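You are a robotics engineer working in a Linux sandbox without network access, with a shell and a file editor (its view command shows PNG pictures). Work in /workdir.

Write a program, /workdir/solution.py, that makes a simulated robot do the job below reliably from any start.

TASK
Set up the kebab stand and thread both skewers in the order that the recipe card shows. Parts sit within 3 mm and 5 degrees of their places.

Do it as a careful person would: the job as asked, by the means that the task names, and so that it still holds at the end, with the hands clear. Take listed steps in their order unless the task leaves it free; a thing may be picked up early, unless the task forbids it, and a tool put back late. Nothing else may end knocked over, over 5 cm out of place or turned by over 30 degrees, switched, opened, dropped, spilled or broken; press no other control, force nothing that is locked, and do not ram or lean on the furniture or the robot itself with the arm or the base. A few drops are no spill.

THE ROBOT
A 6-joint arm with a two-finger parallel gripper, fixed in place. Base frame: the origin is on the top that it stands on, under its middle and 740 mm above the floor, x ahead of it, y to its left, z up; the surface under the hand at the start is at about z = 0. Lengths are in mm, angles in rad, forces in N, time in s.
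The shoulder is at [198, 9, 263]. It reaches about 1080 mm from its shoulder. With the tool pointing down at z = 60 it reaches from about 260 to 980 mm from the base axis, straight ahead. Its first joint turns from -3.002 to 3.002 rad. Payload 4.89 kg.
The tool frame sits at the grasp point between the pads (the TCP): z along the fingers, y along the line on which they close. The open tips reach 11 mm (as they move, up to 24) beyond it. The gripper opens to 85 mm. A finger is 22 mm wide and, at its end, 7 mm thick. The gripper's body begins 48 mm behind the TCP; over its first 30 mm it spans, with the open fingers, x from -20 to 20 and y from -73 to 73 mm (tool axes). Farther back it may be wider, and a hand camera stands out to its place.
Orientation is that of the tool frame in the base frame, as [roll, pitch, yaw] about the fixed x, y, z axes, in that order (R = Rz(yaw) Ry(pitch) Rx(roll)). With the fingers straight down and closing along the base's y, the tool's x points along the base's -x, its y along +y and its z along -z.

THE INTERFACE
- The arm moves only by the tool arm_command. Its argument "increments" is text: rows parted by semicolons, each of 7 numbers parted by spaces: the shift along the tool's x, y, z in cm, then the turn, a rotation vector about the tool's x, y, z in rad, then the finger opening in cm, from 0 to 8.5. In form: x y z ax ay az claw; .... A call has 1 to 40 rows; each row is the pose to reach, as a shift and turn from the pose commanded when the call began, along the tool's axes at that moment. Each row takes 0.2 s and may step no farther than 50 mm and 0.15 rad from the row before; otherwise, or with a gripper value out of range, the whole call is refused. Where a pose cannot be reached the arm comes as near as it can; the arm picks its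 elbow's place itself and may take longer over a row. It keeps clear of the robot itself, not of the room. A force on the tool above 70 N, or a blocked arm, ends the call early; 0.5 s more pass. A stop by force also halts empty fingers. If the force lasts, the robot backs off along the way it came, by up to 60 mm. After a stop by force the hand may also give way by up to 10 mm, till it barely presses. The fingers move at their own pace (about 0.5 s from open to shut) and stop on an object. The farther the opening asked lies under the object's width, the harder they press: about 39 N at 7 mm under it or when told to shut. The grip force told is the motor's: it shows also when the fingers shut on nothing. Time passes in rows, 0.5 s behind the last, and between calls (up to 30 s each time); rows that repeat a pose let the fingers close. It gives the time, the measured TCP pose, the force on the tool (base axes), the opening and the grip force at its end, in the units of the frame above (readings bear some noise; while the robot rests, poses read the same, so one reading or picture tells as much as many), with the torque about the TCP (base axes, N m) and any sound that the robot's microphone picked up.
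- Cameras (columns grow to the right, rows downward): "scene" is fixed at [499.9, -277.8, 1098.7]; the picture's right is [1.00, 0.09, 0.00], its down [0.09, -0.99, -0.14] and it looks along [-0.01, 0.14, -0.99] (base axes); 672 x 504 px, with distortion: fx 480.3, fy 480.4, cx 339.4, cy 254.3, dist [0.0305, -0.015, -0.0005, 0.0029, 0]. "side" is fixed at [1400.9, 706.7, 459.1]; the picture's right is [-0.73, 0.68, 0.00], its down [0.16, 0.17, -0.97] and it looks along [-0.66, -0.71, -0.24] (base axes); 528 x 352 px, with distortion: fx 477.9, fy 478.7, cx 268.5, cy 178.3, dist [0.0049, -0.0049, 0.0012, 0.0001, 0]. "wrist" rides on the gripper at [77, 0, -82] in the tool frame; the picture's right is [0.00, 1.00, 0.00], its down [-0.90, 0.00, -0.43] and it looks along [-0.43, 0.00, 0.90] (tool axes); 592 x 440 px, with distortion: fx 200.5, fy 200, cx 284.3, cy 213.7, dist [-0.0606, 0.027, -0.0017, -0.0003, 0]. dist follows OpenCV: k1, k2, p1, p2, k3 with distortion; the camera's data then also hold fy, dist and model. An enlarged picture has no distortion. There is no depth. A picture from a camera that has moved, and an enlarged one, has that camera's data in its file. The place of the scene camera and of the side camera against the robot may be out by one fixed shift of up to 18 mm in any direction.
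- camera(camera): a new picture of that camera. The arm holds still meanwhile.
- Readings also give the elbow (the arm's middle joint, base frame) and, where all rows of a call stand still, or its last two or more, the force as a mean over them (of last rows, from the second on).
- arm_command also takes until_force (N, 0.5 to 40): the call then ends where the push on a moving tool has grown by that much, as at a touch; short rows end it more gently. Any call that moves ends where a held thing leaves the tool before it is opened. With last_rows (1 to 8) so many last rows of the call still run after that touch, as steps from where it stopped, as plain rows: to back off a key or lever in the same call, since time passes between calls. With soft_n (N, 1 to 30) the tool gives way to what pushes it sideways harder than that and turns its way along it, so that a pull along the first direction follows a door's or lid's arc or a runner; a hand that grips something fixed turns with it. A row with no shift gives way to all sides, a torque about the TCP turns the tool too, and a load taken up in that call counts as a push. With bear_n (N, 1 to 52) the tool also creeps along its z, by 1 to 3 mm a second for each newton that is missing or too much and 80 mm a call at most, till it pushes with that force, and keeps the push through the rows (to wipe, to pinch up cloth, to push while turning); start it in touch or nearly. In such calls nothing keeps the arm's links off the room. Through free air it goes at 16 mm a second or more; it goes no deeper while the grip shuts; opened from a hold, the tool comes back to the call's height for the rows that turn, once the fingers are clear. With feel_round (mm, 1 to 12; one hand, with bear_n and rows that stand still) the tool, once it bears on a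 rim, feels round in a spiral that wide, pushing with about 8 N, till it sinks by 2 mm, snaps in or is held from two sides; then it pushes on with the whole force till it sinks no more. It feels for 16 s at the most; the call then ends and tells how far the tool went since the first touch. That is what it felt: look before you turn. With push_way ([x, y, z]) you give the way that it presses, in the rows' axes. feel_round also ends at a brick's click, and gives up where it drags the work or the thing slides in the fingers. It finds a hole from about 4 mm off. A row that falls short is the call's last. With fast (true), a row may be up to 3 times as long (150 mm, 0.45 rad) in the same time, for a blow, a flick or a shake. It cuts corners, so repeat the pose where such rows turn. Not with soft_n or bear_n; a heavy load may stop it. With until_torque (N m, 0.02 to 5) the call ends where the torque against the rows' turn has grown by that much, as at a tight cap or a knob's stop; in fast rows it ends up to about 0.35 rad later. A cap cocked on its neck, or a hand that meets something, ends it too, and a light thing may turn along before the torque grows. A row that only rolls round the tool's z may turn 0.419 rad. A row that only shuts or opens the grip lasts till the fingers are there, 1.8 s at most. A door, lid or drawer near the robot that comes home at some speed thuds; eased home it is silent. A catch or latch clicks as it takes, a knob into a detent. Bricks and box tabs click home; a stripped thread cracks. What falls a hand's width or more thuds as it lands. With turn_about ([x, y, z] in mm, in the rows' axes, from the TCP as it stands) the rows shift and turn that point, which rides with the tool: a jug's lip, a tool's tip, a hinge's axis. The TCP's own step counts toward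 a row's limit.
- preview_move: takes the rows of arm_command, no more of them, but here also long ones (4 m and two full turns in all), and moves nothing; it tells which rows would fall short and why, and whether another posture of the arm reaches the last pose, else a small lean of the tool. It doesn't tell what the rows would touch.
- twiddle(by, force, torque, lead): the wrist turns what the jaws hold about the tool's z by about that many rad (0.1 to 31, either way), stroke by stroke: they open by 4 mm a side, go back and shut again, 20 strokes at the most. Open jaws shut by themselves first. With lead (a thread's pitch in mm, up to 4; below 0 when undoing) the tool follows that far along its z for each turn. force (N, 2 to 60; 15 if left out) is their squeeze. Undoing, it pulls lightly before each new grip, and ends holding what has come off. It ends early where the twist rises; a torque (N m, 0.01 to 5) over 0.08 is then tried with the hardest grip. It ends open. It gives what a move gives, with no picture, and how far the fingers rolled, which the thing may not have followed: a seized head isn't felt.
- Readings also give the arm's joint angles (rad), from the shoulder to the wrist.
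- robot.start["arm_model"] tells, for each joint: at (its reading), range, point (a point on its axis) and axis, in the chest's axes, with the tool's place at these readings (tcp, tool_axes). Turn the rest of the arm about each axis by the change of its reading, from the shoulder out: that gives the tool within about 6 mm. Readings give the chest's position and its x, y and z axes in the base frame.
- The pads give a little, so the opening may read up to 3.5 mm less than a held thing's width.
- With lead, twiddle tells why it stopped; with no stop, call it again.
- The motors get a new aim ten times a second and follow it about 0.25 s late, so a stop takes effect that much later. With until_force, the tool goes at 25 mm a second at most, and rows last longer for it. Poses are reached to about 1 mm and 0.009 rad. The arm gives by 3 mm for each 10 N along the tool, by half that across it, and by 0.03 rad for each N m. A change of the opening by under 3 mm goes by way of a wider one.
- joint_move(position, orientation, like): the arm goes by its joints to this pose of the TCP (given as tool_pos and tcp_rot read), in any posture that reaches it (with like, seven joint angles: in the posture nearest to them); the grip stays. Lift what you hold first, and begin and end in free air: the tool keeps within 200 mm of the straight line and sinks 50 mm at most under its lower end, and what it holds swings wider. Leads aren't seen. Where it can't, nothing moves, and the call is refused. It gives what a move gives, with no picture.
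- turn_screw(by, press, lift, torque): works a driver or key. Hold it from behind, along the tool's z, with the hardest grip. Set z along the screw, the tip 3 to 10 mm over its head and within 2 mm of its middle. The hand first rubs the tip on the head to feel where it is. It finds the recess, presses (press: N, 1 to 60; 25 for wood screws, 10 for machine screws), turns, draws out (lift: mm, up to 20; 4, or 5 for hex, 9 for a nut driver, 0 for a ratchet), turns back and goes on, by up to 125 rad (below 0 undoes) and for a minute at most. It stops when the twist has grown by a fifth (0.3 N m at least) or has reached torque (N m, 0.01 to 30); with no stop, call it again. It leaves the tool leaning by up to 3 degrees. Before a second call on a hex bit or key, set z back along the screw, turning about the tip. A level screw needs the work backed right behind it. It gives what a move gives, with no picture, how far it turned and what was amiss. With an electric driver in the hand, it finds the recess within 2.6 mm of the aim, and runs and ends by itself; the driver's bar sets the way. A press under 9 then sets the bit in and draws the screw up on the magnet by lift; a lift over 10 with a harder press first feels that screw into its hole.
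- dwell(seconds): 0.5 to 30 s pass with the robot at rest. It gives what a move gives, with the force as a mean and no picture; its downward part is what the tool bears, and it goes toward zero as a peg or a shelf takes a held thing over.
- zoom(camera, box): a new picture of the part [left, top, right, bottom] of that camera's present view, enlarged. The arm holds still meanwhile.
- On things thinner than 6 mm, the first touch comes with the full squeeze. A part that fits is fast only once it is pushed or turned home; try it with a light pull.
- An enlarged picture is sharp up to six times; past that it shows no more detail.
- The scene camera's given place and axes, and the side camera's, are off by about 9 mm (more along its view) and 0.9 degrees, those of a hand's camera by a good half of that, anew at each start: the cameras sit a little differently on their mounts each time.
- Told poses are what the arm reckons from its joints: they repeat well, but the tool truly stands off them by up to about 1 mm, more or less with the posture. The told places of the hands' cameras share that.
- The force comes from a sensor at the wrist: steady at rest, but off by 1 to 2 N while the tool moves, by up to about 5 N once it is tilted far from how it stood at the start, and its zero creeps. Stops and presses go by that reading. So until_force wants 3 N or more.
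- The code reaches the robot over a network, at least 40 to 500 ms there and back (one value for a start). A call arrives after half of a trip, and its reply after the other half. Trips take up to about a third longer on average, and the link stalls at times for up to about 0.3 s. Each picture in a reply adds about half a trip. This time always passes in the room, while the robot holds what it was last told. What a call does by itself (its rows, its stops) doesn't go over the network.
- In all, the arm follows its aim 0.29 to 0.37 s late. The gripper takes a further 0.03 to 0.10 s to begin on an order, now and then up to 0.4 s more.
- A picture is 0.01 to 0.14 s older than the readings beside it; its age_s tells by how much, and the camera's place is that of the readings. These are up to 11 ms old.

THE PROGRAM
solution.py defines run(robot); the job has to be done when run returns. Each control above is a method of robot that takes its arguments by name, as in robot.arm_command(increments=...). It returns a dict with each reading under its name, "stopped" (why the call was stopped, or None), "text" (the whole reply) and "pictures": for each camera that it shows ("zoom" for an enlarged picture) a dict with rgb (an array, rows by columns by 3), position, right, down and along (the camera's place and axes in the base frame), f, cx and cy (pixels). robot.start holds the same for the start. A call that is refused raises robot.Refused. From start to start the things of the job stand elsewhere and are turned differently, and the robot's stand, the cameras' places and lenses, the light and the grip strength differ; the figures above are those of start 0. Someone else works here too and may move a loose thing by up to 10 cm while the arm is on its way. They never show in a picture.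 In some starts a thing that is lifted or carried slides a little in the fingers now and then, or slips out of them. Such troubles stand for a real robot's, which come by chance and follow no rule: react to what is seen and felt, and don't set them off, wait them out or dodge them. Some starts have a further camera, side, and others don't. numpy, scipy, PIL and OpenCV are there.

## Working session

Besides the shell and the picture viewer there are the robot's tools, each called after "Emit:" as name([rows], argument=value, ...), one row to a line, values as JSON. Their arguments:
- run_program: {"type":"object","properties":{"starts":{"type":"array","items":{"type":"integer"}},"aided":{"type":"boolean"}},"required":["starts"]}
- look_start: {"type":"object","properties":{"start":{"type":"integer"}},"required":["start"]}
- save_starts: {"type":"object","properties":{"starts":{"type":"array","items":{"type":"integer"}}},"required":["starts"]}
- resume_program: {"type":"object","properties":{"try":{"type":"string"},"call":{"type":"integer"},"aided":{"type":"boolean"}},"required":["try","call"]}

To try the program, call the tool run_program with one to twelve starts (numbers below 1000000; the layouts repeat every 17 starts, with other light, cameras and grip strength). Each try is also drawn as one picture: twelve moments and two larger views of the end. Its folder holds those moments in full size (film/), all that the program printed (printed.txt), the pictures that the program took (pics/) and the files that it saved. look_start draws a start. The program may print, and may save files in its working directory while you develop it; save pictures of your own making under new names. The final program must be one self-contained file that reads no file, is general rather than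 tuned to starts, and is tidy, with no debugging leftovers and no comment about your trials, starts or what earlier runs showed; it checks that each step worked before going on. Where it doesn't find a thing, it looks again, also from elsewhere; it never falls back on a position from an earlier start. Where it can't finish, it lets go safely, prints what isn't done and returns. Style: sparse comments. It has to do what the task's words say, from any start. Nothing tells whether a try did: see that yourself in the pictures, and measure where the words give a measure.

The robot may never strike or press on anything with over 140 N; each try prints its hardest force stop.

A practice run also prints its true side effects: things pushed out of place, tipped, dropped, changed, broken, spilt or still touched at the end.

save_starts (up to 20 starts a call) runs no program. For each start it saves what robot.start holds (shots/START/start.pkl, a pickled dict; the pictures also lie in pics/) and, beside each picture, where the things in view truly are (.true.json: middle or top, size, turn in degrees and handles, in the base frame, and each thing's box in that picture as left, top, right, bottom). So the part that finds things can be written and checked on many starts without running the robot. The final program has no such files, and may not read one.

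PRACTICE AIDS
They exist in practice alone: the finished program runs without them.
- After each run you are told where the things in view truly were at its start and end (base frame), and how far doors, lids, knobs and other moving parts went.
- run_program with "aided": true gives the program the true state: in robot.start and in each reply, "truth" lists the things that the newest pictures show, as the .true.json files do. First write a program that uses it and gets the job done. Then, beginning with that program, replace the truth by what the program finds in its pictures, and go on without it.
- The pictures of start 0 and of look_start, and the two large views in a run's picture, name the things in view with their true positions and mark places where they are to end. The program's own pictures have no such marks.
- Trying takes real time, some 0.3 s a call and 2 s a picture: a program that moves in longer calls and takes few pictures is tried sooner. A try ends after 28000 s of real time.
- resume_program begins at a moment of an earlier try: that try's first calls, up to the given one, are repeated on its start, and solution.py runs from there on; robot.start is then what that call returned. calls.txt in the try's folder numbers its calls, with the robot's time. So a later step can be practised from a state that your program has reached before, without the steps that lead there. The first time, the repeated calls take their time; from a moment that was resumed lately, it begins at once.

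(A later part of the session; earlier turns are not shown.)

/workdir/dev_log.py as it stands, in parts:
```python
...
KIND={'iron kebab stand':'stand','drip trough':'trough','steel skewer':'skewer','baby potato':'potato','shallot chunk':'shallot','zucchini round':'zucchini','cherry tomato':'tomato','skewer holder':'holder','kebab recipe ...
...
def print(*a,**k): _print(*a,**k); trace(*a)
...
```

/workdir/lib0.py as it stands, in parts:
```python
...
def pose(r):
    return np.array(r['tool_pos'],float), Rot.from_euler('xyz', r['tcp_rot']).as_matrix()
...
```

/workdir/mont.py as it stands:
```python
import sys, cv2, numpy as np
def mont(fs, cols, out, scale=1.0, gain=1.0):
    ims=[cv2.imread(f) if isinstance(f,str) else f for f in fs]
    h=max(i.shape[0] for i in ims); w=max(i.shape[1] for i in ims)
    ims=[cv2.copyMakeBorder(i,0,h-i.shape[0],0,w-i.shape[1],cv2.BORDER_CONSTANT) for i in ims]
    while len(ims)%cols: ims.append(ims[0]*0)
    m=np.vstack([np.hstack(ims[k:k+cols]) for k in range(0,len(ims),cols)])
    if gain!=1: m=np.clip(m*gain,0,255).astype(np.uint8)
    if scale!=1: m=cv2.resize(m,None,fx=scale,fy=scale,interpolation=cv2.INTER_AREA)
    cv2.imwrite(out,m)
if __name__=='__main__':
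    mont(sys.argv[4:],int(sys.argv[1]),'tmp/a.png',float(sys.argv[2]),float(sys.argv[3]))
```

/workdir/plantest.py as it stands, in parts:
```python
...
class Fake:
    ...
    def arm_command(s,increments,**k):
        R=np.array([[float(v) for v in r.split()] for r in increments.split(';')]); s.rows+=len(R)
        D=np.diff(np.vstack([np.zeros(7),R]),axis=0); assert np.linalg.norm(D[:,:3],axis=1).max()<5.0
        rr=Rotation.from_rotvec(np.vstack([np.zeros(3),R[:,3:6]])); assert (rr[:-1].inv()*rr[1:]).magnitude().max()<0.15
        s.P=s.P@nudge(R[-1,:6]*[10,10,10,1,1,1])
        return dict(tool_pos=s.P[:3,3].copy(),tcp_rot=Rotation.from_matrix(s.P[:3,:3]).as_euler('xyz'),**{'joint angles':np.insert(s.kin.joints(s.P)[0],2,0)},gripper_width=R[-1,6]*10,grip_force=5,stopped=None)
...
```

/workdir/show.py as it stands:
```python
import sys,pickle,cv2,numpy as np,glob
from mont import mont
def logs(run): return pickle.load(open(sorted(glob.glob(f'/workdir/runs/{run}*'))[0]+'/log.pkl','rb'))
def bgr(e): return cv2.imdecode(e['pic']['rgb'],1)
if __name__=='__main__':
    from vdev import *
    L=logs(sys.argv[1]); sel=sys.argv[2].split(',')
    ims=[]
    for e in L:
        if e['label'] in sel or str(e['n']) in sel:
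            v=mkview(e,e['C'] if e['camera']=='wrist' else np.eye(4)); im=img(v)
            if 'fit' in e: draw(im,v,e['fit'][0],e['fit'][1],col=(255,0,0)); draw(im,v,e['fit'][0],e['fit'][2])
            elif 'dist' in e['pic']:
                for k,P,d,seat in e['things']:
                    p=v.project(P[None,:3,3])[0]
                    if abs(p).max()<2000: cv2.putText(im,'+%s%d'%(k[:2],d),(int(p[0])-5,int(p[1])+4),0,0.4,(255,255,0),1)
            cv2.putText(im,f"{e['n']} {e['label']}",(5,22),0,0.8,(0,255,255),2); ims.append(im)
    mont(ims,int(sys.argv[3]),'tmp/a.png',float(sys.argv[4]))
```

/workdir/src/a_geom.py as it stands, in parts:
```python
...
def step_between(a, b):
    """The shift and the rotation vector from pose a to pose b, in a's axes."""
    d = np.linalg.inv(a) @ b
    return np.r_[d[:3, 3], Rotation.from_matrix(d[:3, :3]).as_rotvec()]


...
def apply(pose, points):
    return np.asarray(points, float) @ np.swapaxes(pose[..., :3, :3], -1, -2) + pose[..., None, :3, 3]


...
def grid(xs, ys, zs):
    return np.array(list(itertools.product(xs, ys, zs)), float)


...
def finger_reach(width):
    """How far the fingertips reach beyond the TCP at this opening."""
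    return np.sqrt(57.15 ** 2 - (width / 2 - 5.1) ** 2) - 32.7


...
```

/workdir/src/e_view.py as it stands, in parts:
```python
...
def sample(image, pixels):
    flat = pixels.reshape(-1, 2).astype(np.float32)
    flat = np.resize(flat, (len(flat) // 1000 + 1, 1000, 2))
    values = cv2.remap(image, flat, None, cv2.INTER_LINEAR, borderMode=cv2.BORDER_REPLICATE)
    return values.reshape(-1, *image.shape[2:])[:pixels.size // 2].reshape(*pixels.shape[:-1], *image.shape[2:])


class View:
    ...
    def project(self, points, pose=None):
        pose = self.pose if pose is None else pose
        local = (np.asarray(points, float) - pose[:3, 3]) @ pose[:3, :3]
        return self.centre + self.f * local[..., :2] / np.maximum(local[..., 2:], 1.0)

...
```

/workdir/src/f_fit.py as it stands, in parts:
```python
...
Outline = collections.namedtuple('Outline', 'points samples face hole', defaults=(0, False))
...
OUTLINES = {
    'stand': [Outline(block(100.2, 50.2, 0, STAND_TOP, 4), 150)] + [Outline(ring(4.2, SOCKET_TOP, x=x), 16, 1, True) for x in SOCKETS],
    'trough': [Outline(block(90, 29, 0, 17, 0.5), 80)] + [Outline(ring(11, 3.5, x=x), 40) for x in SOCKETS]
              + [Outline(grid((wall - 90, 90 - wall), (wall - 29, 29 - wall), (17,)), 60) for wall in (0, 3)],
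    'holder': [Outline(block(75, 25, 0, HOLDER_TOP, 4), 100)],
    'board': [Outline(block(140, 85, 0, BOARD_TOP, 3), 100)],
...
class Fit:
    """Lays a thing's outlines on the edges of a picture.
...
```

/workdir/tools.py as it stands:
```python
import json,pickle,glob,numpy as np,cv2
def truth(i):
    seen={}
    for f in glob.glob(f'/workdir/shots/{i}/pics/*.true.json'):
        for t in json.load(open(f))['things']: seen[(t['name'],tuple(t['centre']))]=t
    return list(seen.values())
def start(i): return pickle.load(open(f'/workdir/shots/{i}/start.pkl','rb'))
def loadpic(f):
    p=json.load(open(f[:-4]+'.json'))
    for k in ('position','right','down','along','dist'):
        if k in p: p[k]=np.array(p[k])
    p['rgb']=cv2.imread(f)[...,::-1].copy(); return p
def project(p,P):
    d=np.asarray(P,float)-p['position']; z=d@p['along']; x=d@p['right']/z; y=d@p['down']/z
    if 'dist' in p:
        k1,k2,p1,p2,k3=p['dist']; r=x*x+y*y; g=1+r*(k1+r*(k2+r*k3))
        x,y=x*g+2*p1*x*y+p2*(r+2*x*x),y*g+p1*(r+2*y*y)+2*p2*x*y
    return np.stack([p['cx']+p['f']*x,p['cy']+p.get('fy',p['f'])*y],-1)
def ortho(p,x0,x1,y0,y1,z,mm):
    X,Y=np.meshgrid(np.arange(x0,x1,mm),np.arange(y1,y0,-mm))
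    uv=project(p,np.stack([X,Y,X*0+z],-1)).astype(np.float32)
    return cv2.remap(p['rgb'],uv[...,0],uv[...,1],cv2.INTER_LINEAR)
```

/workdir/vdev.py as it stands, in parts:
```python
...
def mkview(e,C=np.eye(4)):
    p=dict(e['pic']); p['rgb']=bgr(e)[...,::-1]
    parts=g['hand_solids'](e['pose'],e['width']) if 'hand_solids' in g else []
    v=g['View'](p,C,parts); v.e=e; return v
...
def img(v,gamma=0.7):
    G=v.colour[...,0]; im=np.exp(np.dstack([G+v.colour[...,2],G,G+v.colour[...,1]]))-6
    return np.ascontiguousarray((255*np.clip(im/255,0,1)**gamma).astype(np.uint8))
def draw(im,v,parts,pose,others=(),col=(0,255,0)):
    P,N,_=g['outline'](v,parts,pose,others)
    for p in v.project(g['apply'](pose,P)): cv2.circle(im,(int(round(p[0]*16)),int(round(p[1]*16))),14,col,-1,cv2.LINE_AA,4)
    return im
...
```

View /workdir/runs/019_start43/film.png

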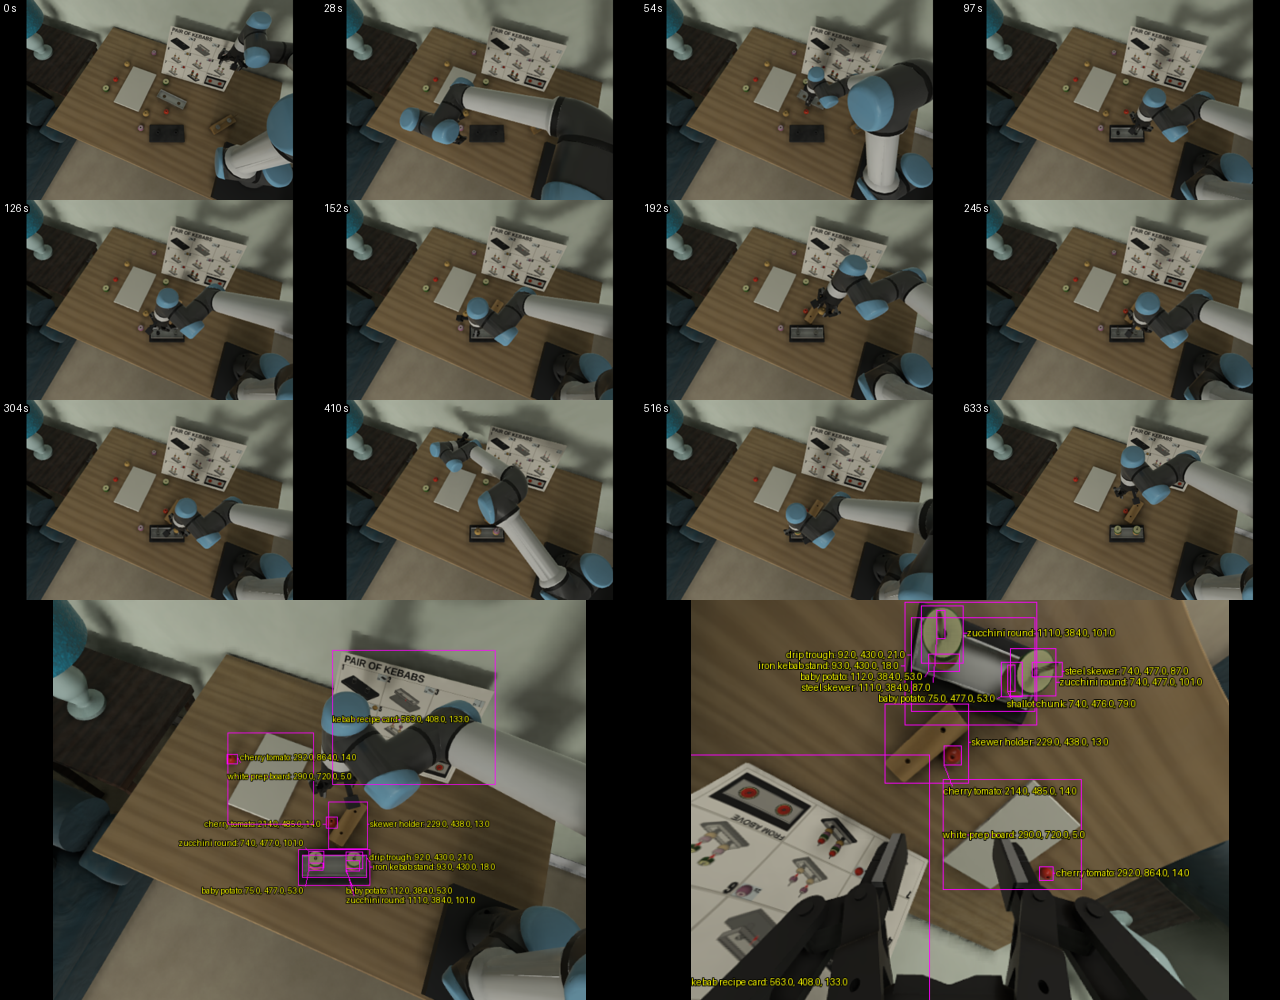

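```bash
cd /workdir; cat > tmp/t20.py <<'E'
import sys; sys.path.insert(0,'/workdir')
from regress import *
def one(run):
    Y=[];T=[]
    for e in logs(run):
        if e['label']!='inspect_load' or not e['truth']: continue
        kind,p0,p1,sc=e['fit']
        if sc<0.5: continue
        v=mkview(e,e['C']); pv=e['pose'].copy(); pv[:3,3]=p1[:3,3]
        f=Fit(v,kind,p1,(2,3,2,.01,.01,.01),(),pv)
        mid=[0,0,{'trough':8.5,'skewer':50.5}.get(kind,0),1]
        y=(np.linalg.inv(e['pose'])@f.pose@mid)[:3]
        c=min([np.array(u['centre']+[1.0]) for u in e['truth'] if KIND[u['name']]==kind],key=lambda c:np.linalg.norm(c-f.pose@mid))
        Y.append(y[1]); T.append((np.linalg.inv(e['pose'])@c)[1])
    return '%s seen y %s | true y mean %.1f sd %.1f'%(run,np.round(Y[:11],1),np.mean(T),np.std(T))
with Pool(2) as p: print('\n'.join(p.map(one,sorted(r.split('/')[-2] for r in glob.glob('runs/01[89]*/log.pkl')))))
E
OMP_NUM_THREADS=1 python tmp/t20.py; python show.py 019_start43 58,61,70,74,98,102,147,150 4 0.8
```

```text
018_start0 seen y [ 0.7  1.4 -1.1 -0.3 -0.1 -0.3 -0.1  1.1  0.5  0.   0.2] | true y mean -0.0 sd 0.7
018_start17 seen y [ 1.6  1.8  0.4 -0.   1.5  1.1  1.4  1.6 -0.5 -0.6 -0.7] | true y mean -0.2 sd 0.2
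018_start2 seen y [-0.9  0.5  0.9  1.   1.3  1.   1.2  1.1  0.9  0.4  1. ] | true y mean 0.1 sd 0.4
018_start21 seen y [-0.4 -0.4  0.  -0.2  1.1  1.5  1.4  1.6 -1.2 -0.9 -0.6] | true y mean 0.2 sd 0.3
018_start28 seen y [ 1.6 -0.6 -0.4  0.5  0.7  0.7  0.8  1.  -0.3 -0.6  0.2] | true y mean -0.2 sd 0.2
018_start4 seen y [ 0.6  1.   1.2  1.1 -0.2  0.2 -0.   0.5  0.4  0.1  0.3] | true y mean -0.0 sd 0.3
019_start37 seen y [-0.5 -0.9 -0.6 -0.9 -1.  -0.6 -1.2 -1.2 -1.2 -0.8 -0.5] | true y mean 0.1 sd 0.3
019_start39 seen y [-0.1 -0.3 -0.4 -0.3 -0.3  0.1 -0.  -0.2  0.4 -0.1 -1. ] | true y mean -0.1 sd 0.3
019_start40 seen y [-3.  -1.7 -2.1 -1.6 -1.8 -1.8 -2.1 -1.7 -1.9 -1.2 -2.4] | true y mean 0.1 sd 0.3
019_start41 seen y [ 0.7 -1.7  1.3  0.6  0.6  0.9  0.7  0.3  0.2  0.4  0.2] | true y mean -0.0 sd 0.3
019_start42 seen y [ 0.8 -0.5  0.2 -0.2 -0.8 -0.8 -1.5 -1.  -0.9 -0.5 -0.6] | true y mean -0.1 sd 0.3
019_start43 seen y [-1.6 -2.8 -2.6 -3.5 -2.5 -3.8 -3.4 -3.7 -3.4 -1.8 -2.6] | true y mean 0.2 sd 0.6
019_start45 seen y [-0.1  0.7  0.2  0.2 -0.7 -0.4 -0.5 -0.6  1.3  1.7  1.5] | true y mean 0.0 sd 0.2
019_start46 seen y [1.  0.9] | true y mean 0.1 sd 0.5
019_start47 seen y [-1.6  0.1 -1.8 -1.7 -2.2 -1.3  0.2  0.3 -0.8 -1.  -1.3] | true y mean 0.0 sd 0.5
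019_start48 seen y [ 0.5  1.1 -0.7 -0.5 -0.6 -1.  -0.8 -0.6 -0.4  0.  -0. ] | true y mean -0.1 sd 0.4
019_start49 seen y [0.3 1.3 1.6 2.1 1.1 1.5 1.  1.3 1.  1.4 1.2] | true y mean 0.1 sd 0.3
019_start50 seen y [ 0.2  0.4 -1.7  0.5  0.7  0.9  0.7  1.1  1.   0.7  0.8] | true y mean 0.1 sd 0.3
```

View /workdir/tmp/a.png

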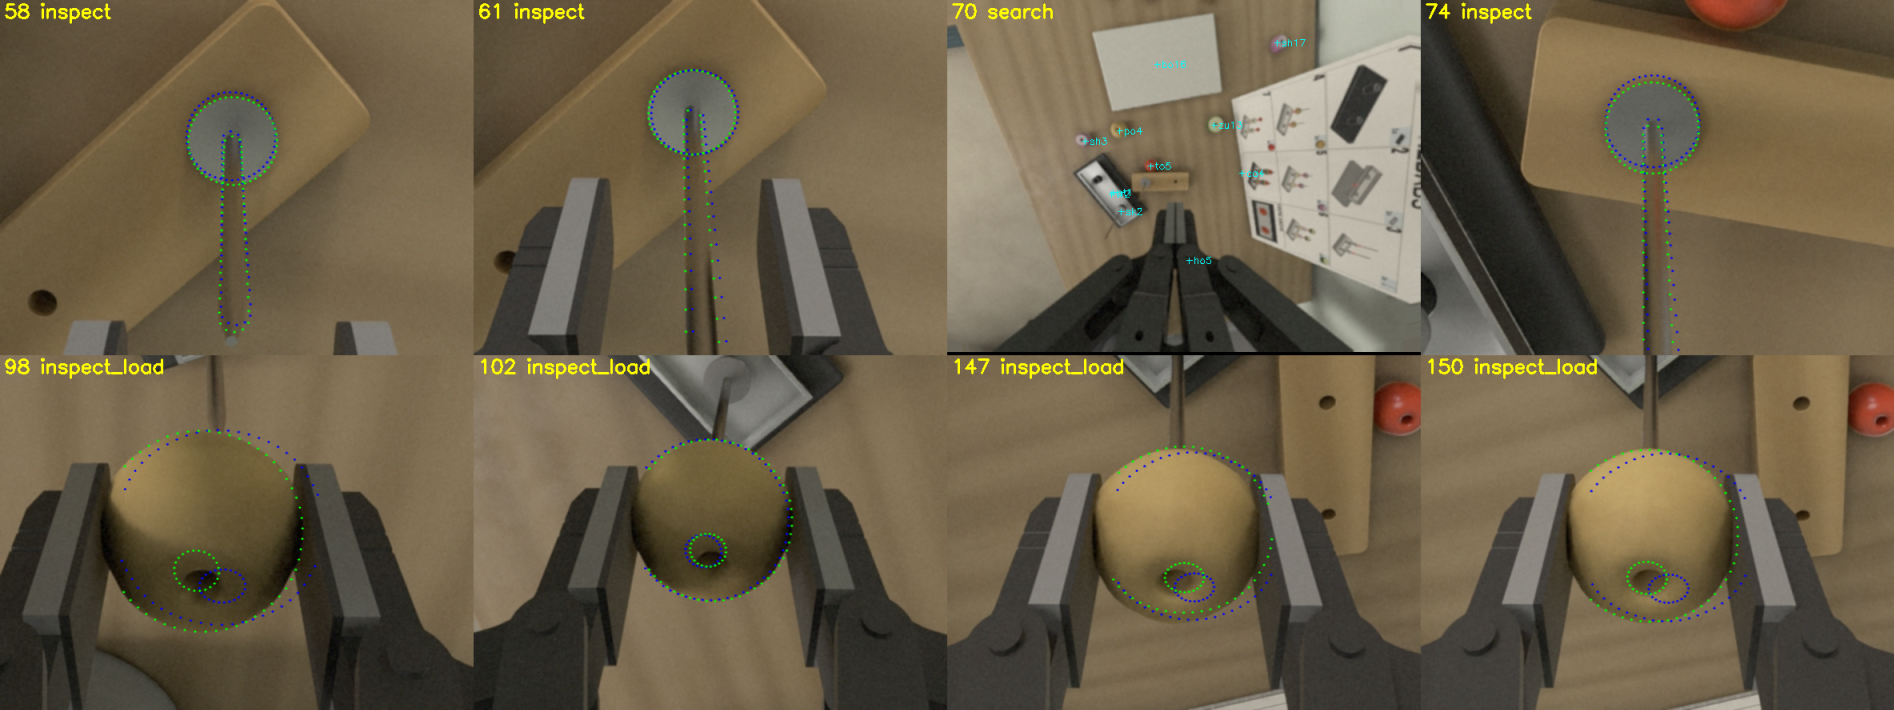

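```bash
cd /workdir; cat > tmp/t21.py <<'E'
import sys; sys.path.insert(0,'/workdir')
from regress import *
tip=finger_reach(85)
OUTLINES['pads']=[Outline(grid((11,),(s*42.5,s*49.5),(tip-37.5,tip)),50) for s in (1,-1)]
ims=[]
for run in ['019_start43','019_start40','019_start49','019_start39','018_start0','019_start50']:
    L=logs(run)
    for e in [e for e in L if e['label']=='inspect' and e['fit'][0]=='trough'][-1:]:
        C=e['C']; v=mkview(e,C); v.in_the_way=[]; w=e['width']; tip=finger_reach(w)
        OUTLINES['pads']=[Outline(grid((11,),(s*w/2,s*(w/2+7)),(tip-37.5,tip)),50) for s in (1,-1)]
        f=Fit(v,'pads',e['pose'],(3,3,3,.01,.01,.01)); print(run,w,f.score,step_between(e['pose'],f.pose)*[1,1,1,57,57,57], v.f)
        im=draw(draw(img(v),v,'pads',e['pose'],col=(255,0,0)),v,'pads',f.pose)
        p=v.project(apply(e['pose'],[(11,0,0)]))[0].astype(int); ims.append(cv2.resize(im[max(p[1]-50,0):max(p[1]-50,0)+170,max(p[0]-160,0):max(p[0]-160,0)+320],None,fx=2,fy=2,interpolation=cv2.INTER_CUBIC))
mont(ims,3,'tmp/a.png',1)
E
python tmp/t21.py
```

```text
019_start43 81.9 0.6289522045070514 [-2.61  0.8  -0.53 -0.61  0.27  0.31] 234.5
019_start40 82.1 0.5367816102438181 [-1.03 -1.71 -3.38 -0.21  0.07  0.11] 235.9
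019_start49 82.1 0.6259591902678739 [-0.81  1.9  -2.51  0.14 -0.   -0.22] 262.1
019_start39 82.5 0.5675206988845545 [ 1.63  0.58 -2.35 -0.08 -0.31  0.22] 213.1
018_start0 81.9 0.6867027820684359 [-1.64  1.33 -3.03  0.12 -0.03 -0.08] 221.0
019_start50 82.1 0.7011232977615613 [-0.68  0.95  0.66 -0.   -0.08  0.15] 261.4
```

View /workdir/tmp/a.png

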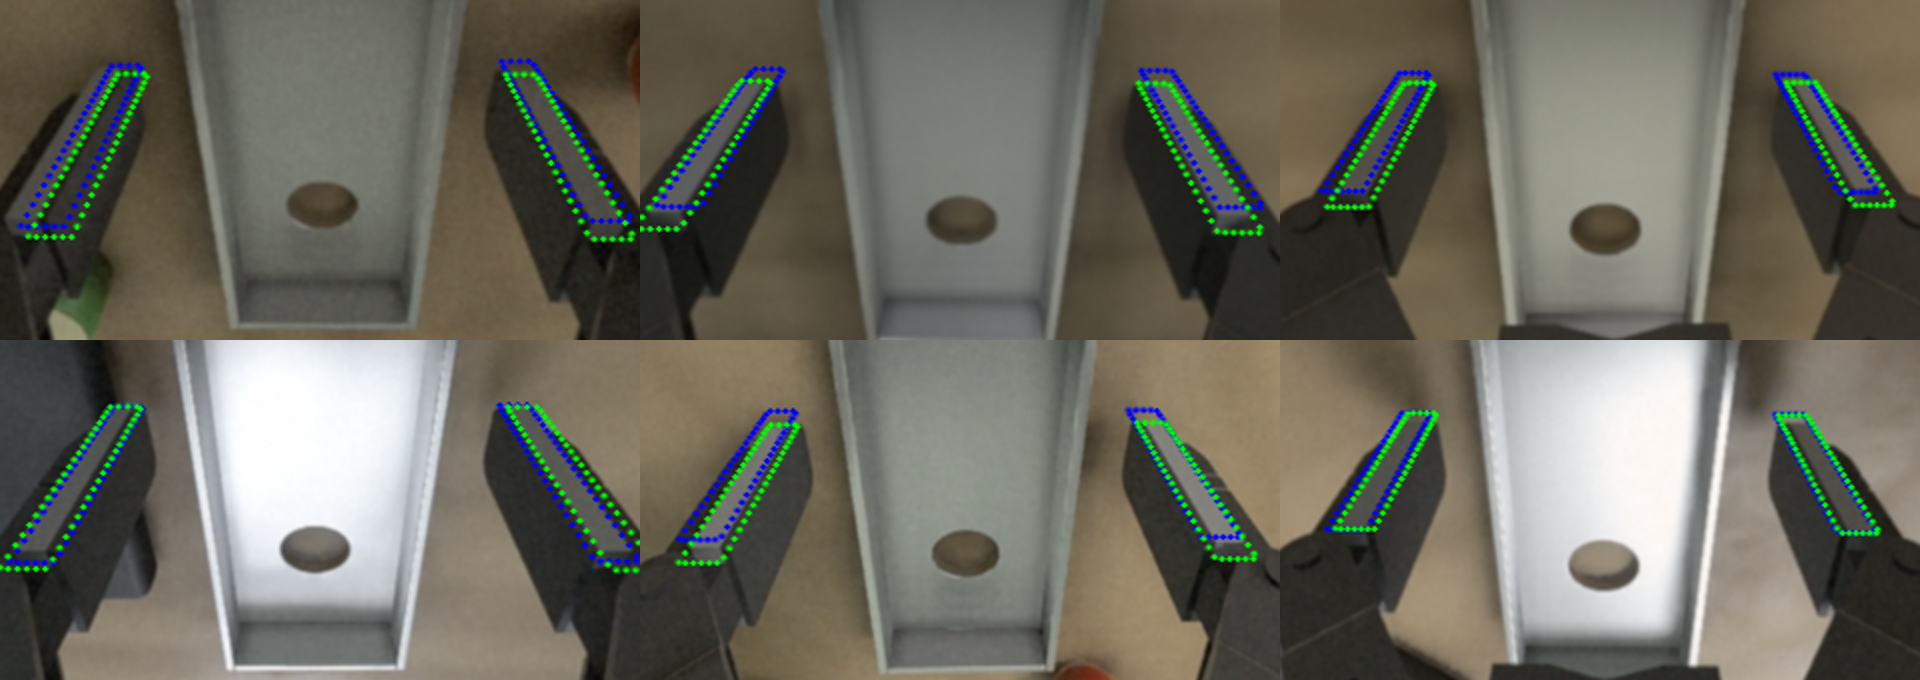

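```bash
cd /workdir; cat > tmp/multi.py <<'E'
import sys; sys.path.insert(0,'/workdir')
from vdev import *
ims=[]
for spec in sys.argv[3:]:
    run,ns=spec.split(':')
    for e in logs(run):
        if str(e['n']) in ns.split(','):
            v=mkview(e,e['C'] if e['camera']=='wrist' else np.eye(4)); im=img(v)
            if 'fit' in e:
                try: draw(im,v,e['fit'][0],e['fit'][1],col=(255,0,0)); draw(im,v,e['fit'][0],e['fit'][2])
                except Exception: pass
            cv2.putText(im,f"{run[4:]} {e['n']} {e['label']}",(5,22),0,0.7,(0,255,255),2); ims.append(im)
mont(ims,int(sys.argv[1]),'tmp/a.png',float(sys.argv[2]))
E
python tmp/multi.py 4 0.7 019_start39:57,70,218 019_start45:39,185 019_start50:146,28; sed -n 3,12p runs/019_start39/trace.txt | cut -c1-150; grep -A8 '#218' runs/019_start39/trace.txt | cut -c1-150; sed -n 3,10p runs/019_start45/trace.txt | cut -c1-150; grep -B3 -A3 preview runs/019_start49/trace.txt | cut -c1-110
```

```text
 #20 inspect trough ok 0.84/280 moved [-0.2  0.1 -0.3] lean 0 err [0.  0.4 0.8] tilt 0 
 #23 inspect trough FAIL 0.09/280 moved [-0.   0.1  0.1] lean 0 err [100.1   4.3   0.7] tilt 0 
trough: it is not between the fingers
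 #27 inspect trough ok 0.78/272 moved [  1.  -18.7  -0.4] lean 0 err [0.7 0.2 0.9] tilt 0 
 #30 inspect trough ok 0.89/280 moved [ 0.2 -0.7 -0.2] lean 0 err [0.5 0.8 1.1] tilt 0 
 #33 inspect trough ok 0.87/280 moved [0.3 0.1 0.2] lean 0 err [0.2 0.7 0.9] tilt 0 
 #38 inspect_load trough ok 0.83/267 moved [0.  0.9 0.4] lean 0 err [0.3 1.1 0.1] tilt 0 grip 57.9 30.5N
 #39 inspect_stand stand FAIL 0.00/0 moved [0. 0. 0.] lean 0 err [0.7 1.4 0. ] tilt 0 
 #42 inspect_stand stand ok 0.96/182 moved [-0.3 -0.4  0. ] lean 0 err [ 1.   1.8 -0. ] tilt 0 
 #44 inspect_load trough ok 0.83/274 moved [ 0.2  0.1 -0.1] lean 0 err [-0.   0.9  0.3] tilt 0 grip 57.9 31.1N
 #218 inspect_stand stand FAIL 0.00/32 moved [-1.8  0.3 -0.1] lean 0 err [2.8 1.5 0.1] tilt 0 
 #221 inspect_stand stand ok 0.96/182 moved [0.  0.1 0.1] lean 0 err [ 0.9  1.6 -0.1] tilt 0 
 #223 inspect_load trough ok 0.84/274 moved [ 0.3 -0.3 -0.6] lean 0 err [-0.5  1.4  0.4] tilt 0 grip 57.9 29.9N
 #224 inspect_stand stand ok 0.94/28 moved [0. 0. 0.] lean 0 err [ 0.9  1.7 -0. ] tilt 0 
   #226 stop: stopped in row 3: the force on the tool changed by as much as was aske 57.9 30.7 [0.0, -0.5, 0.0]
   #227 stop: stopped in row 4: it sank and bears again, or is held from two sides;  57.9 30.9 [-0.5, -0.3, 0.8]
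 #230 sits trough ok 0.83/280 moved [ 0.9 -0.   0.2] lean 0 err [0.  0.6 0.3] tilt 0 
 #233 inspect skewer ok 0.59/85 moved [-3.4  3.1 -0.2] lean 0 err [1.9 0.8 0.7] tilt 0 
 #236 inspect skewer ok 0.70/80 moved [ 0.9  0.3 -0.1] lean 0 err [1.  0.5 0.8] tilt 0 
 #24 inspect trough ok 0.87/246 moved [2.2 1.2 0. ] lean 0 err [-1.6 -0.6  0.5] tilt 0 
 #27 inspect trough ok 0.85/196 moved [-0.2  0.4  0.2] lean 0 err [-1.5 -1.   0.2] tilt 0 
 #32 inspect_load trough ok 0.76/183 moved [-0.  -0.5  0.1] lean 0 err [-1.1 -1.3 -0.8] tilt 0 grip 58.0 35.7N
 #33 inspect_stand stand ok 0.93/57 moved [-0.1  0.9 -0.3] lean 0 err [-1.2 -0.8  0.3] tilt 0 
   #35 stop: stopped in row 3: the force on the tool changed by as much as was aske 58.0 35.6 [2.0, 0.4, -1.8]
 #39 sits trough ok 0.54/249 moved [-1.7  1.4  1. ] lean 0 err [ 0.5 -1.2 -0.2] tilt 0 
   preview: would fall short: row 30 (row 30: the arm would meet the robot's body; short by 5.0 mm and 4.852 rad; another posture of
 #45 inspect skewer ok 0.59/80 moved [-3.5 -0.1  0.1] lean 0 err [ 0.9 -0.4  0.4] tilt 0 
   preview: would fall short: row 27 (row 27: the arm would meet the robot's body; short by 11.0 mm and 5.131 
   preview: would fall short: row 27 (row 27: the arm would meet the robot's body; short by 14.0 mm and 4.73 r
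   preview: would fall short: row 28 (row 28: the arm would meet the robot's body; short by 12.0 mm and 5.131 
   preview: would fall short: row 27 (row 27: the arm would meet the robot's body; short by 11.0 mm and 5.009 
   preview: would fall short: row 27 (row 27: the arm would meet the robot's body; short by 13.0 mm and 4.852 
   preview: would fall short: row 27 (row 27: the arm would meet the robot's body; short by 13.0 mm and 5.131 
#33 things: bo/7 ca/18 st/1 ho/5 sk/5 po/6 po/5 sh/6 sh/5 zu/5 zu/5 to/6 to/7 tr/14 sk/6 C [  0.1   3.4 -12.4 
['potato', 'shallot', 'zucchini', 'tomato']
 #38 inspect trough ok 0.82/280 moved [0.5 0.3 0.3] lean 0 err [-0.8 -1.   0.2] tilt 0 
```

View /workdir/tmp/a.png

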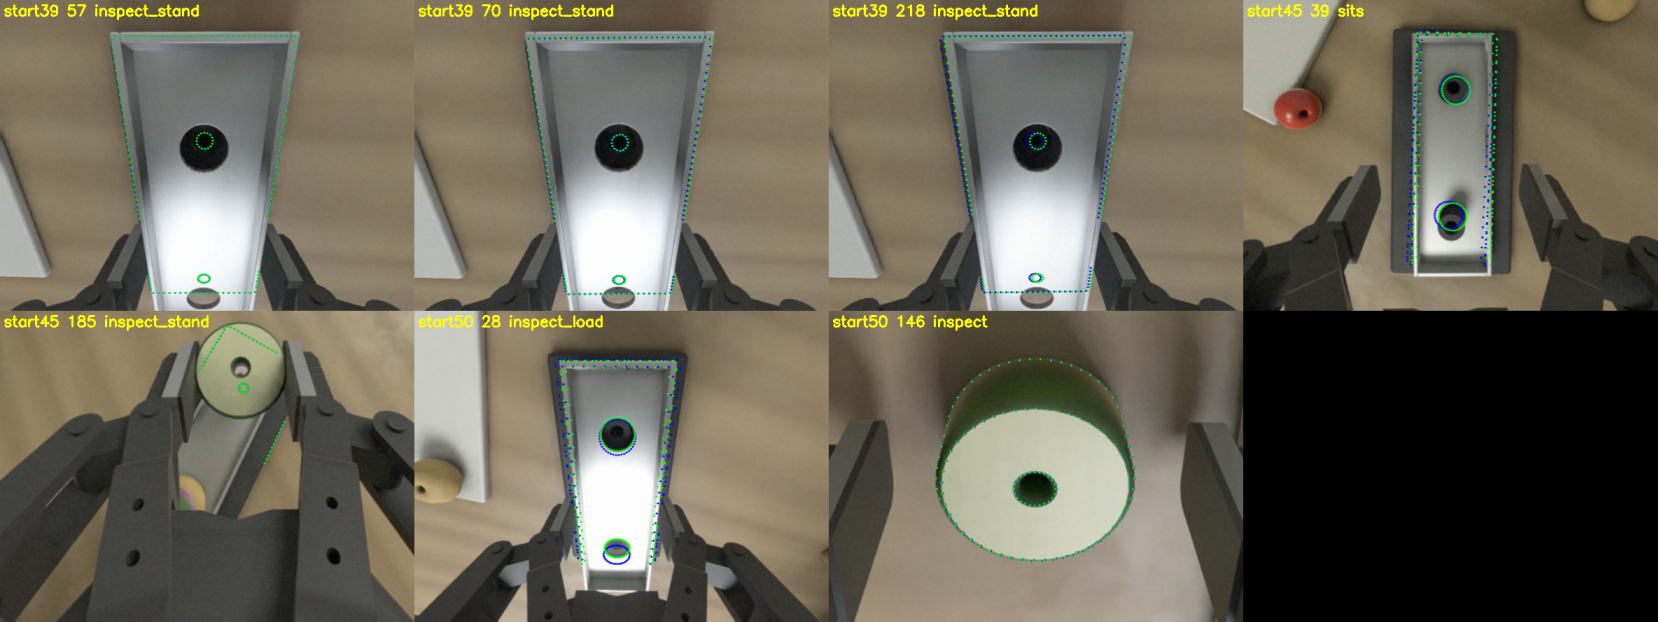

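```bash
cd /workdir; sed -n 1,36p runs/019_start49/calls.txt | awk '{printf "%s:%s ",$1,substr($4,1,4)}'; echo; python - <<'E'
from vdev import *
for e in logs('019_start49')[:12]: print(e['n'],e['label'],e['q'],e['pose'][:3,3])
for run,n in (('019_start50',146),('019_start50',143)):
    e=[e for e in logs(run) if e['n']==n][0]; v=mkview(e,e['C']); P=e['fit'][2]
    print(e['tables'], sample(v.colour,v.project(apply(P,[(10,0,10),(0,10,10),(-10,0,10)])))-e['tables']['wrist'])
E
cat > solution.py <<'E'
import numpy as np, cv2
def run(robot):
    def f(tag):
        r=robot.dwell(seconds=1.0); print(tag,r['contact_force'],r['torque'],r['gripper_width'],[ (t['centre'],t['tilt']) for t in robot.camera(camera='wrist')['truth'] if 'holder' in t['name']]); return r
    from scipy.spatial.transform import Rotation as R
    r=f('gripped'); M=R.from_euler('xyz',r['tcp_rot']).as_matrix(); print(M[:,2])
    def mv(v,n=1): 
        robot.arm_command(increments=';'.join('%.4f %.4f %.4f 0 0 0 0'%tuple(M.T@np.array(v)/10*(k+1)/n) for k in range(n)))
    mv([0,0,50],3); f('up50'); f('again')
    mv([0,0,-48],6); f('down')
E
```

```text
1:arm_ 2:arm_ 3:came 4:arm_ 5:came 6:arm_ 7:zoom 8:came 9:arm_ 10:zoom 11:arm_ 12:zoom 13:came 14:arm_ 15:zoom 16:prev 17:prev 18:prev 19:prev 20:prev 21:prev 22:prev 23:arm_ 24:came 25:prev 26:arm_ 27:came 28:arm_ 29:came 30:arm_ 31:came 32:arm_ 33:came 34:arm_ 35:zoom 36:arm_ 
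3 survey [ 1.28  0.14  1.63  1.85  1.82 -1.53] [151.7 557.2 380.3]
5 survey [1.05 0.17 1.53 1.7  1.57 0.35] [223.  550.9 389.4]
7 calibrate [1.31 0.23 2.1  2.48 2.08 2.31] [176.8 498.6 212.4]
8 calibrate [1.31 0.23 2.1  2.48 2.08 2.31] [176.8 498.6 212.4]
10 calibrate [0.51 0.46 1.86 2.04 1.13 0.79] [389.5 457.2 137.1]
12 calibrate [ 1.24  0.68  1.27  1.58  1.96 -0.78] [229.  622.6 204.7]
13 calibrate [ 1.24  0.68  1.27  1.58  1.96 -0.78] [229.  622.6 204.7]
15 calibrate [ 1.14  0.32  2.43  3.19  1.86 -2.42] [198.6 458.3 138.2]
24 search [ 0.22 -0.54  2.15  1.37  1.52 -0.49] [234.3 188.5 350. ]
27 search [0.79 0.02 1.83 1.92 1.32 1.84] [276.1 491.8 350.5]
29 search [0.6  0.26 1.6  2.1  1.46 2.71] [495.9 492.1 351. ]
31 search [1.25 0.51 1.24 1.92 1.38 2.31] [124.5 751.4 348.6]
{'scene': array([ 4.44,  0.09, -0.24], dtype=float32), 'wrist': array([ 4.67,  0.16, -0.3 ], dtype=float32)} [[ 0.51 -0.17  0.11]
 [ 0.58 -0.17  0.14]
 [ 0.63 -0.18  0.16]]
{'scene': array([ 4.44,  0.09, -0.24], dtype=float32), 'wrist': array([ 4.67,  0.16, -0.3 ], dtype=float32)} [[ 0.63 -0.17  0.08]
 [ 0.67 -0.18  0.1 ]
 [ 0.66 -0.18  0.08]]
```

Emit:
resume_program(try="019_start43", call=63, aided=true)

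```text
start 43: the program ran to its end; ended at 133 s after 10 calls; force stops 0; side effects: kebab skewer0 is still touched; picture: runs/020_start43/film.png
truly, at the start (base frame, mm): iron kebab stand middle [93.0, 430.0, 18.0], turned -68.0 degrees; drip trough middle [300.0, 480.0, 9.0], turned -96.0 degrees; steel skewer middle [233.0, 174.0, 77.0], turned -128.0 degrees; baby potato middle [156.0, 588.0, 14.0], turned 54.0 degrees; shallot chunk middle [65.0, 580.0, 12.0], turned -25.0 degrees; zucchini round middle [211.0, 889.0, 10.0], turned 80.0 degrees; cherry tomato middle [292.0, 864.0, 14.0], turned -73.0 degrees; steel skewer middle [296.0, 125.0, 77.0], turned -128.0 degrees; baby potato middle [426.0, 848.0, 14.0], turned 71.0 degrees; shallot chunk middle [581.0, 718.0, 12.0], turned 174.0 degrees; zucchini round middle [400.0, 557.0, 10.0], turned -48.0 degrees; cherry tomato middle [213.0, 480.0, 14.0], turned 3.0 degrees; kebab recipe card middle [563.0, 408.0, 133.0], turned -87.0 degrees; skewer holder middle [265.0, 150.0, 13.0], turned -128.0 degrees
truly, at the end (base frame, mm): iron kebab stand middle [93.0, 430.0, 18.0], turned -68.0 degrees; drip trough middle [92.0, 430.0, 21.0], turned -68.0 degrees; steel skewer middle [234.0, 173.0, 76.0], turned -139.0 degrees; baby potato middle [156.0, 588.0, 14.0], turned 54.0 degrees; shallot chunk middle [65.0, 580.0, 12.0], turned -25.0 degrees; zucchini round middle [211.0, 889.0, 10.0], turned 80.0 degrees; cherry tomato middle [292.0, 864.0, 14.0], turned -73.0 degrees; steel skewer middle [112.0, 384.0, 87.0], turned 130.0 degrees; baby potato middle [426.0, 848.0, 14.0], turned 71.0 degrees; shallot chunk middle [581.0, 718.0, 12.0], turned 174.0 degrees; zucchini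 round middle [400.0, 557.0, 10.0], turned -48.0 degrees; cherry tomato middle [213.0, 480.0, 14.0], turned 3.0 degrees; skewer holder middle [265.0, 149.0, 13.0], turned -128.0 degrees; kebab recipe card middle [563.0, 408.0, 133.0], turned -87.0 degrees
gripped [-0.3, -0.3, 1.9] [0.15, -0.03, -0.02] 4.8 [([265.0, 149.0, 13.0], 0)]
[-0.17183342 -0.01685697 -0.98498179]
up50 [-1.3, -1.0, -0.1] [0.12, -0.19, -0.04] 3.6 [([265.0, 149.0, 13.0], 0)]
again [-1.1, -1.4, 0.0] [0.18, -0.16, -0.06] 3.6 [([265.0, 149.0, 13.0], 0)]
down [-1.3, 0.3, 23.8] [0.02, 0.07, -0.03] 4.8 [([265.0, 149.0, 13.0], 0)]
```

```bash
cd /workdir; ls runs/020_start43/pics/*.png | tail -5; python mont.py 4 0.75 1.3 $(ls runs/020_start43/pics/*wrist.png | tail -4)
```

```text
runs/020_start43/pics/083_wrist.png
runs/020_start43/pics/087_wrist.png
runs/020_start43/pics/089_wrist.png
runs/020_start43/pics/093_wrist.png
```

View /workdir/tmp/a.png

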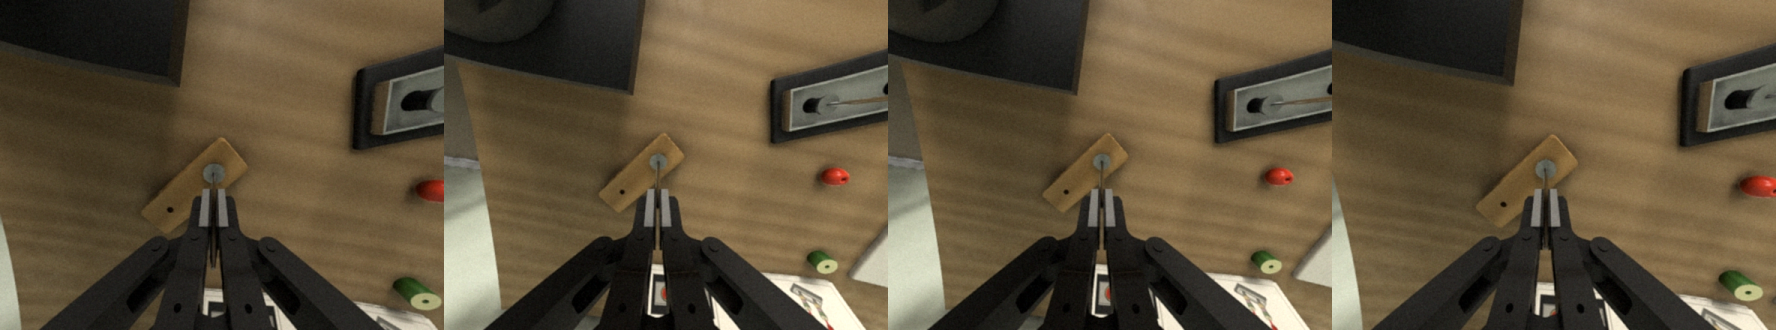

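```bash
cd /workdir
cat > solution.py <<'E'
import numpy as np, cv2
def run(robot):
    from scipy.spatial.transform import Rotation as R
    r=robot.dwell(seconds=2.0); print(r['tool_pos'],r['tcp_rot'])
    print([t for t in robot.camera(camera='wrist')['truth'] if 'steel' in t['name']])
E
python - <<'E'
from vdev import *
L=logs('019_start46'); print([(e['n'],e['label']) for e in L if 55<e['n']<95])
for e in L:
    if 55<e['n']<95 and e['camera']=='wrist':
        t=[t for t in e['truth'] if 'steel' in t['name'] and t['centre'][2]<30]
        print(e['n'],e['pose'][:3,3],t and mkview(e,e['C']).project(np.array([t[0]['centre']])))
print(t)
E
python tmp/multi.py 3 1 019_start46:67,69,71
```

```text
[(58, 'inspect'), (67, 'search'), (69, 'search'), (70, 'find'), (72, 'search'), (74, 'search'), (76, 'search'), (78, 'search'), (80, 'search'), (82, 'search'), (84, 'search'), (86, 'search'), (88, 'search'), (89, 'find'), (91, 'search'), (93, 'search')]
58 [ 171.3 -212.7  113.6] []
67 [ 423.5 -294.1  350.4] [[303.08 275.34]]
69 [ 724.6 -294.   351.4] [[301.84 378.61]]
72 [ 548.3 -366.6  349.1] [[159.7 110.9]]
74 [ 734.  -333.5  350.9] [[155.18 350.66]]
76 [429.  -74.9 348.5] [[150.2  205.52]]
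78 [ 397.7 -481.8  350.8] [[378.34 218.15]]
80 [ 615.7 -105.1  349.7] [[203.04 348.03]]
82 [ 289.1 -294.6  350.1] [[264.28 174.52]]
84 [ 615.8 -482.3  350.6] [[385.53 322.8 ]]
86 [ 588.5 -294.   351.4] [[261.67  13.42]]
88 [ 765.9 -221.8  349.1] [[499.16 267.13]]
91 [ 578.8 -254.2  350.3] [[356.27  36.76]]
93 [ 765.5 -223.   350.5] [[500.08 266.34]]
[{'name': 'steel skewer', 'centre': [235.0, -338.0, 8.0], 'size': [26.0, 26.0, 143.0], 'yaw': -18.0, 'tilt': 95, 'foot_top_z': [-17.0, 33.0]}]
```

View /workdir/tmp/a.png

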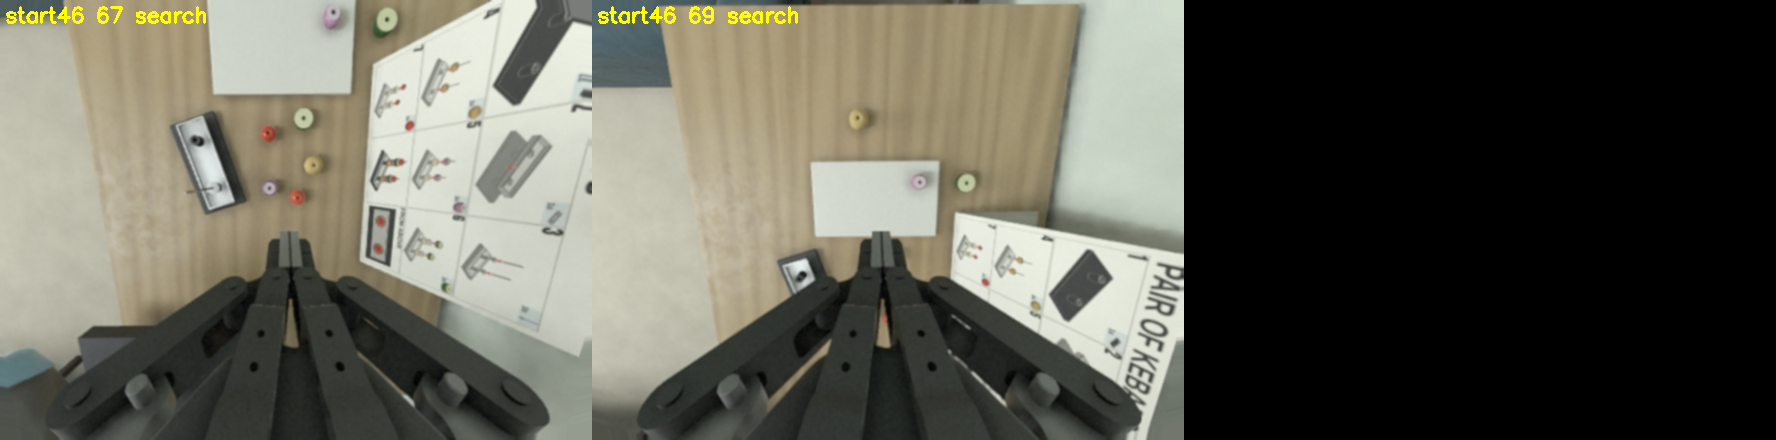

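```bash
cd /workdir; python - <<'E'
from vdev import *
L=logs('019_start46'); ims=[]
for e in L:
    if e['n'] in (70,72,76,78,82):
        v=mkview(e,e['C'] if e['camera']=='wrist' else np.eye(4)); p=v.project(np.array([[235,-338,8.]]))[0].astype(int)
        ims.append(cv2.resize(img(v)[p[1]-50:p[1]+50,p[0]-50:p[0]+50],None,fx=3.5,fy=3.5,interpolation=cv2.INTER_CUBIC))
mont(ims,5,'tmp/a.png',1)
E
```

```text
(no output)
```

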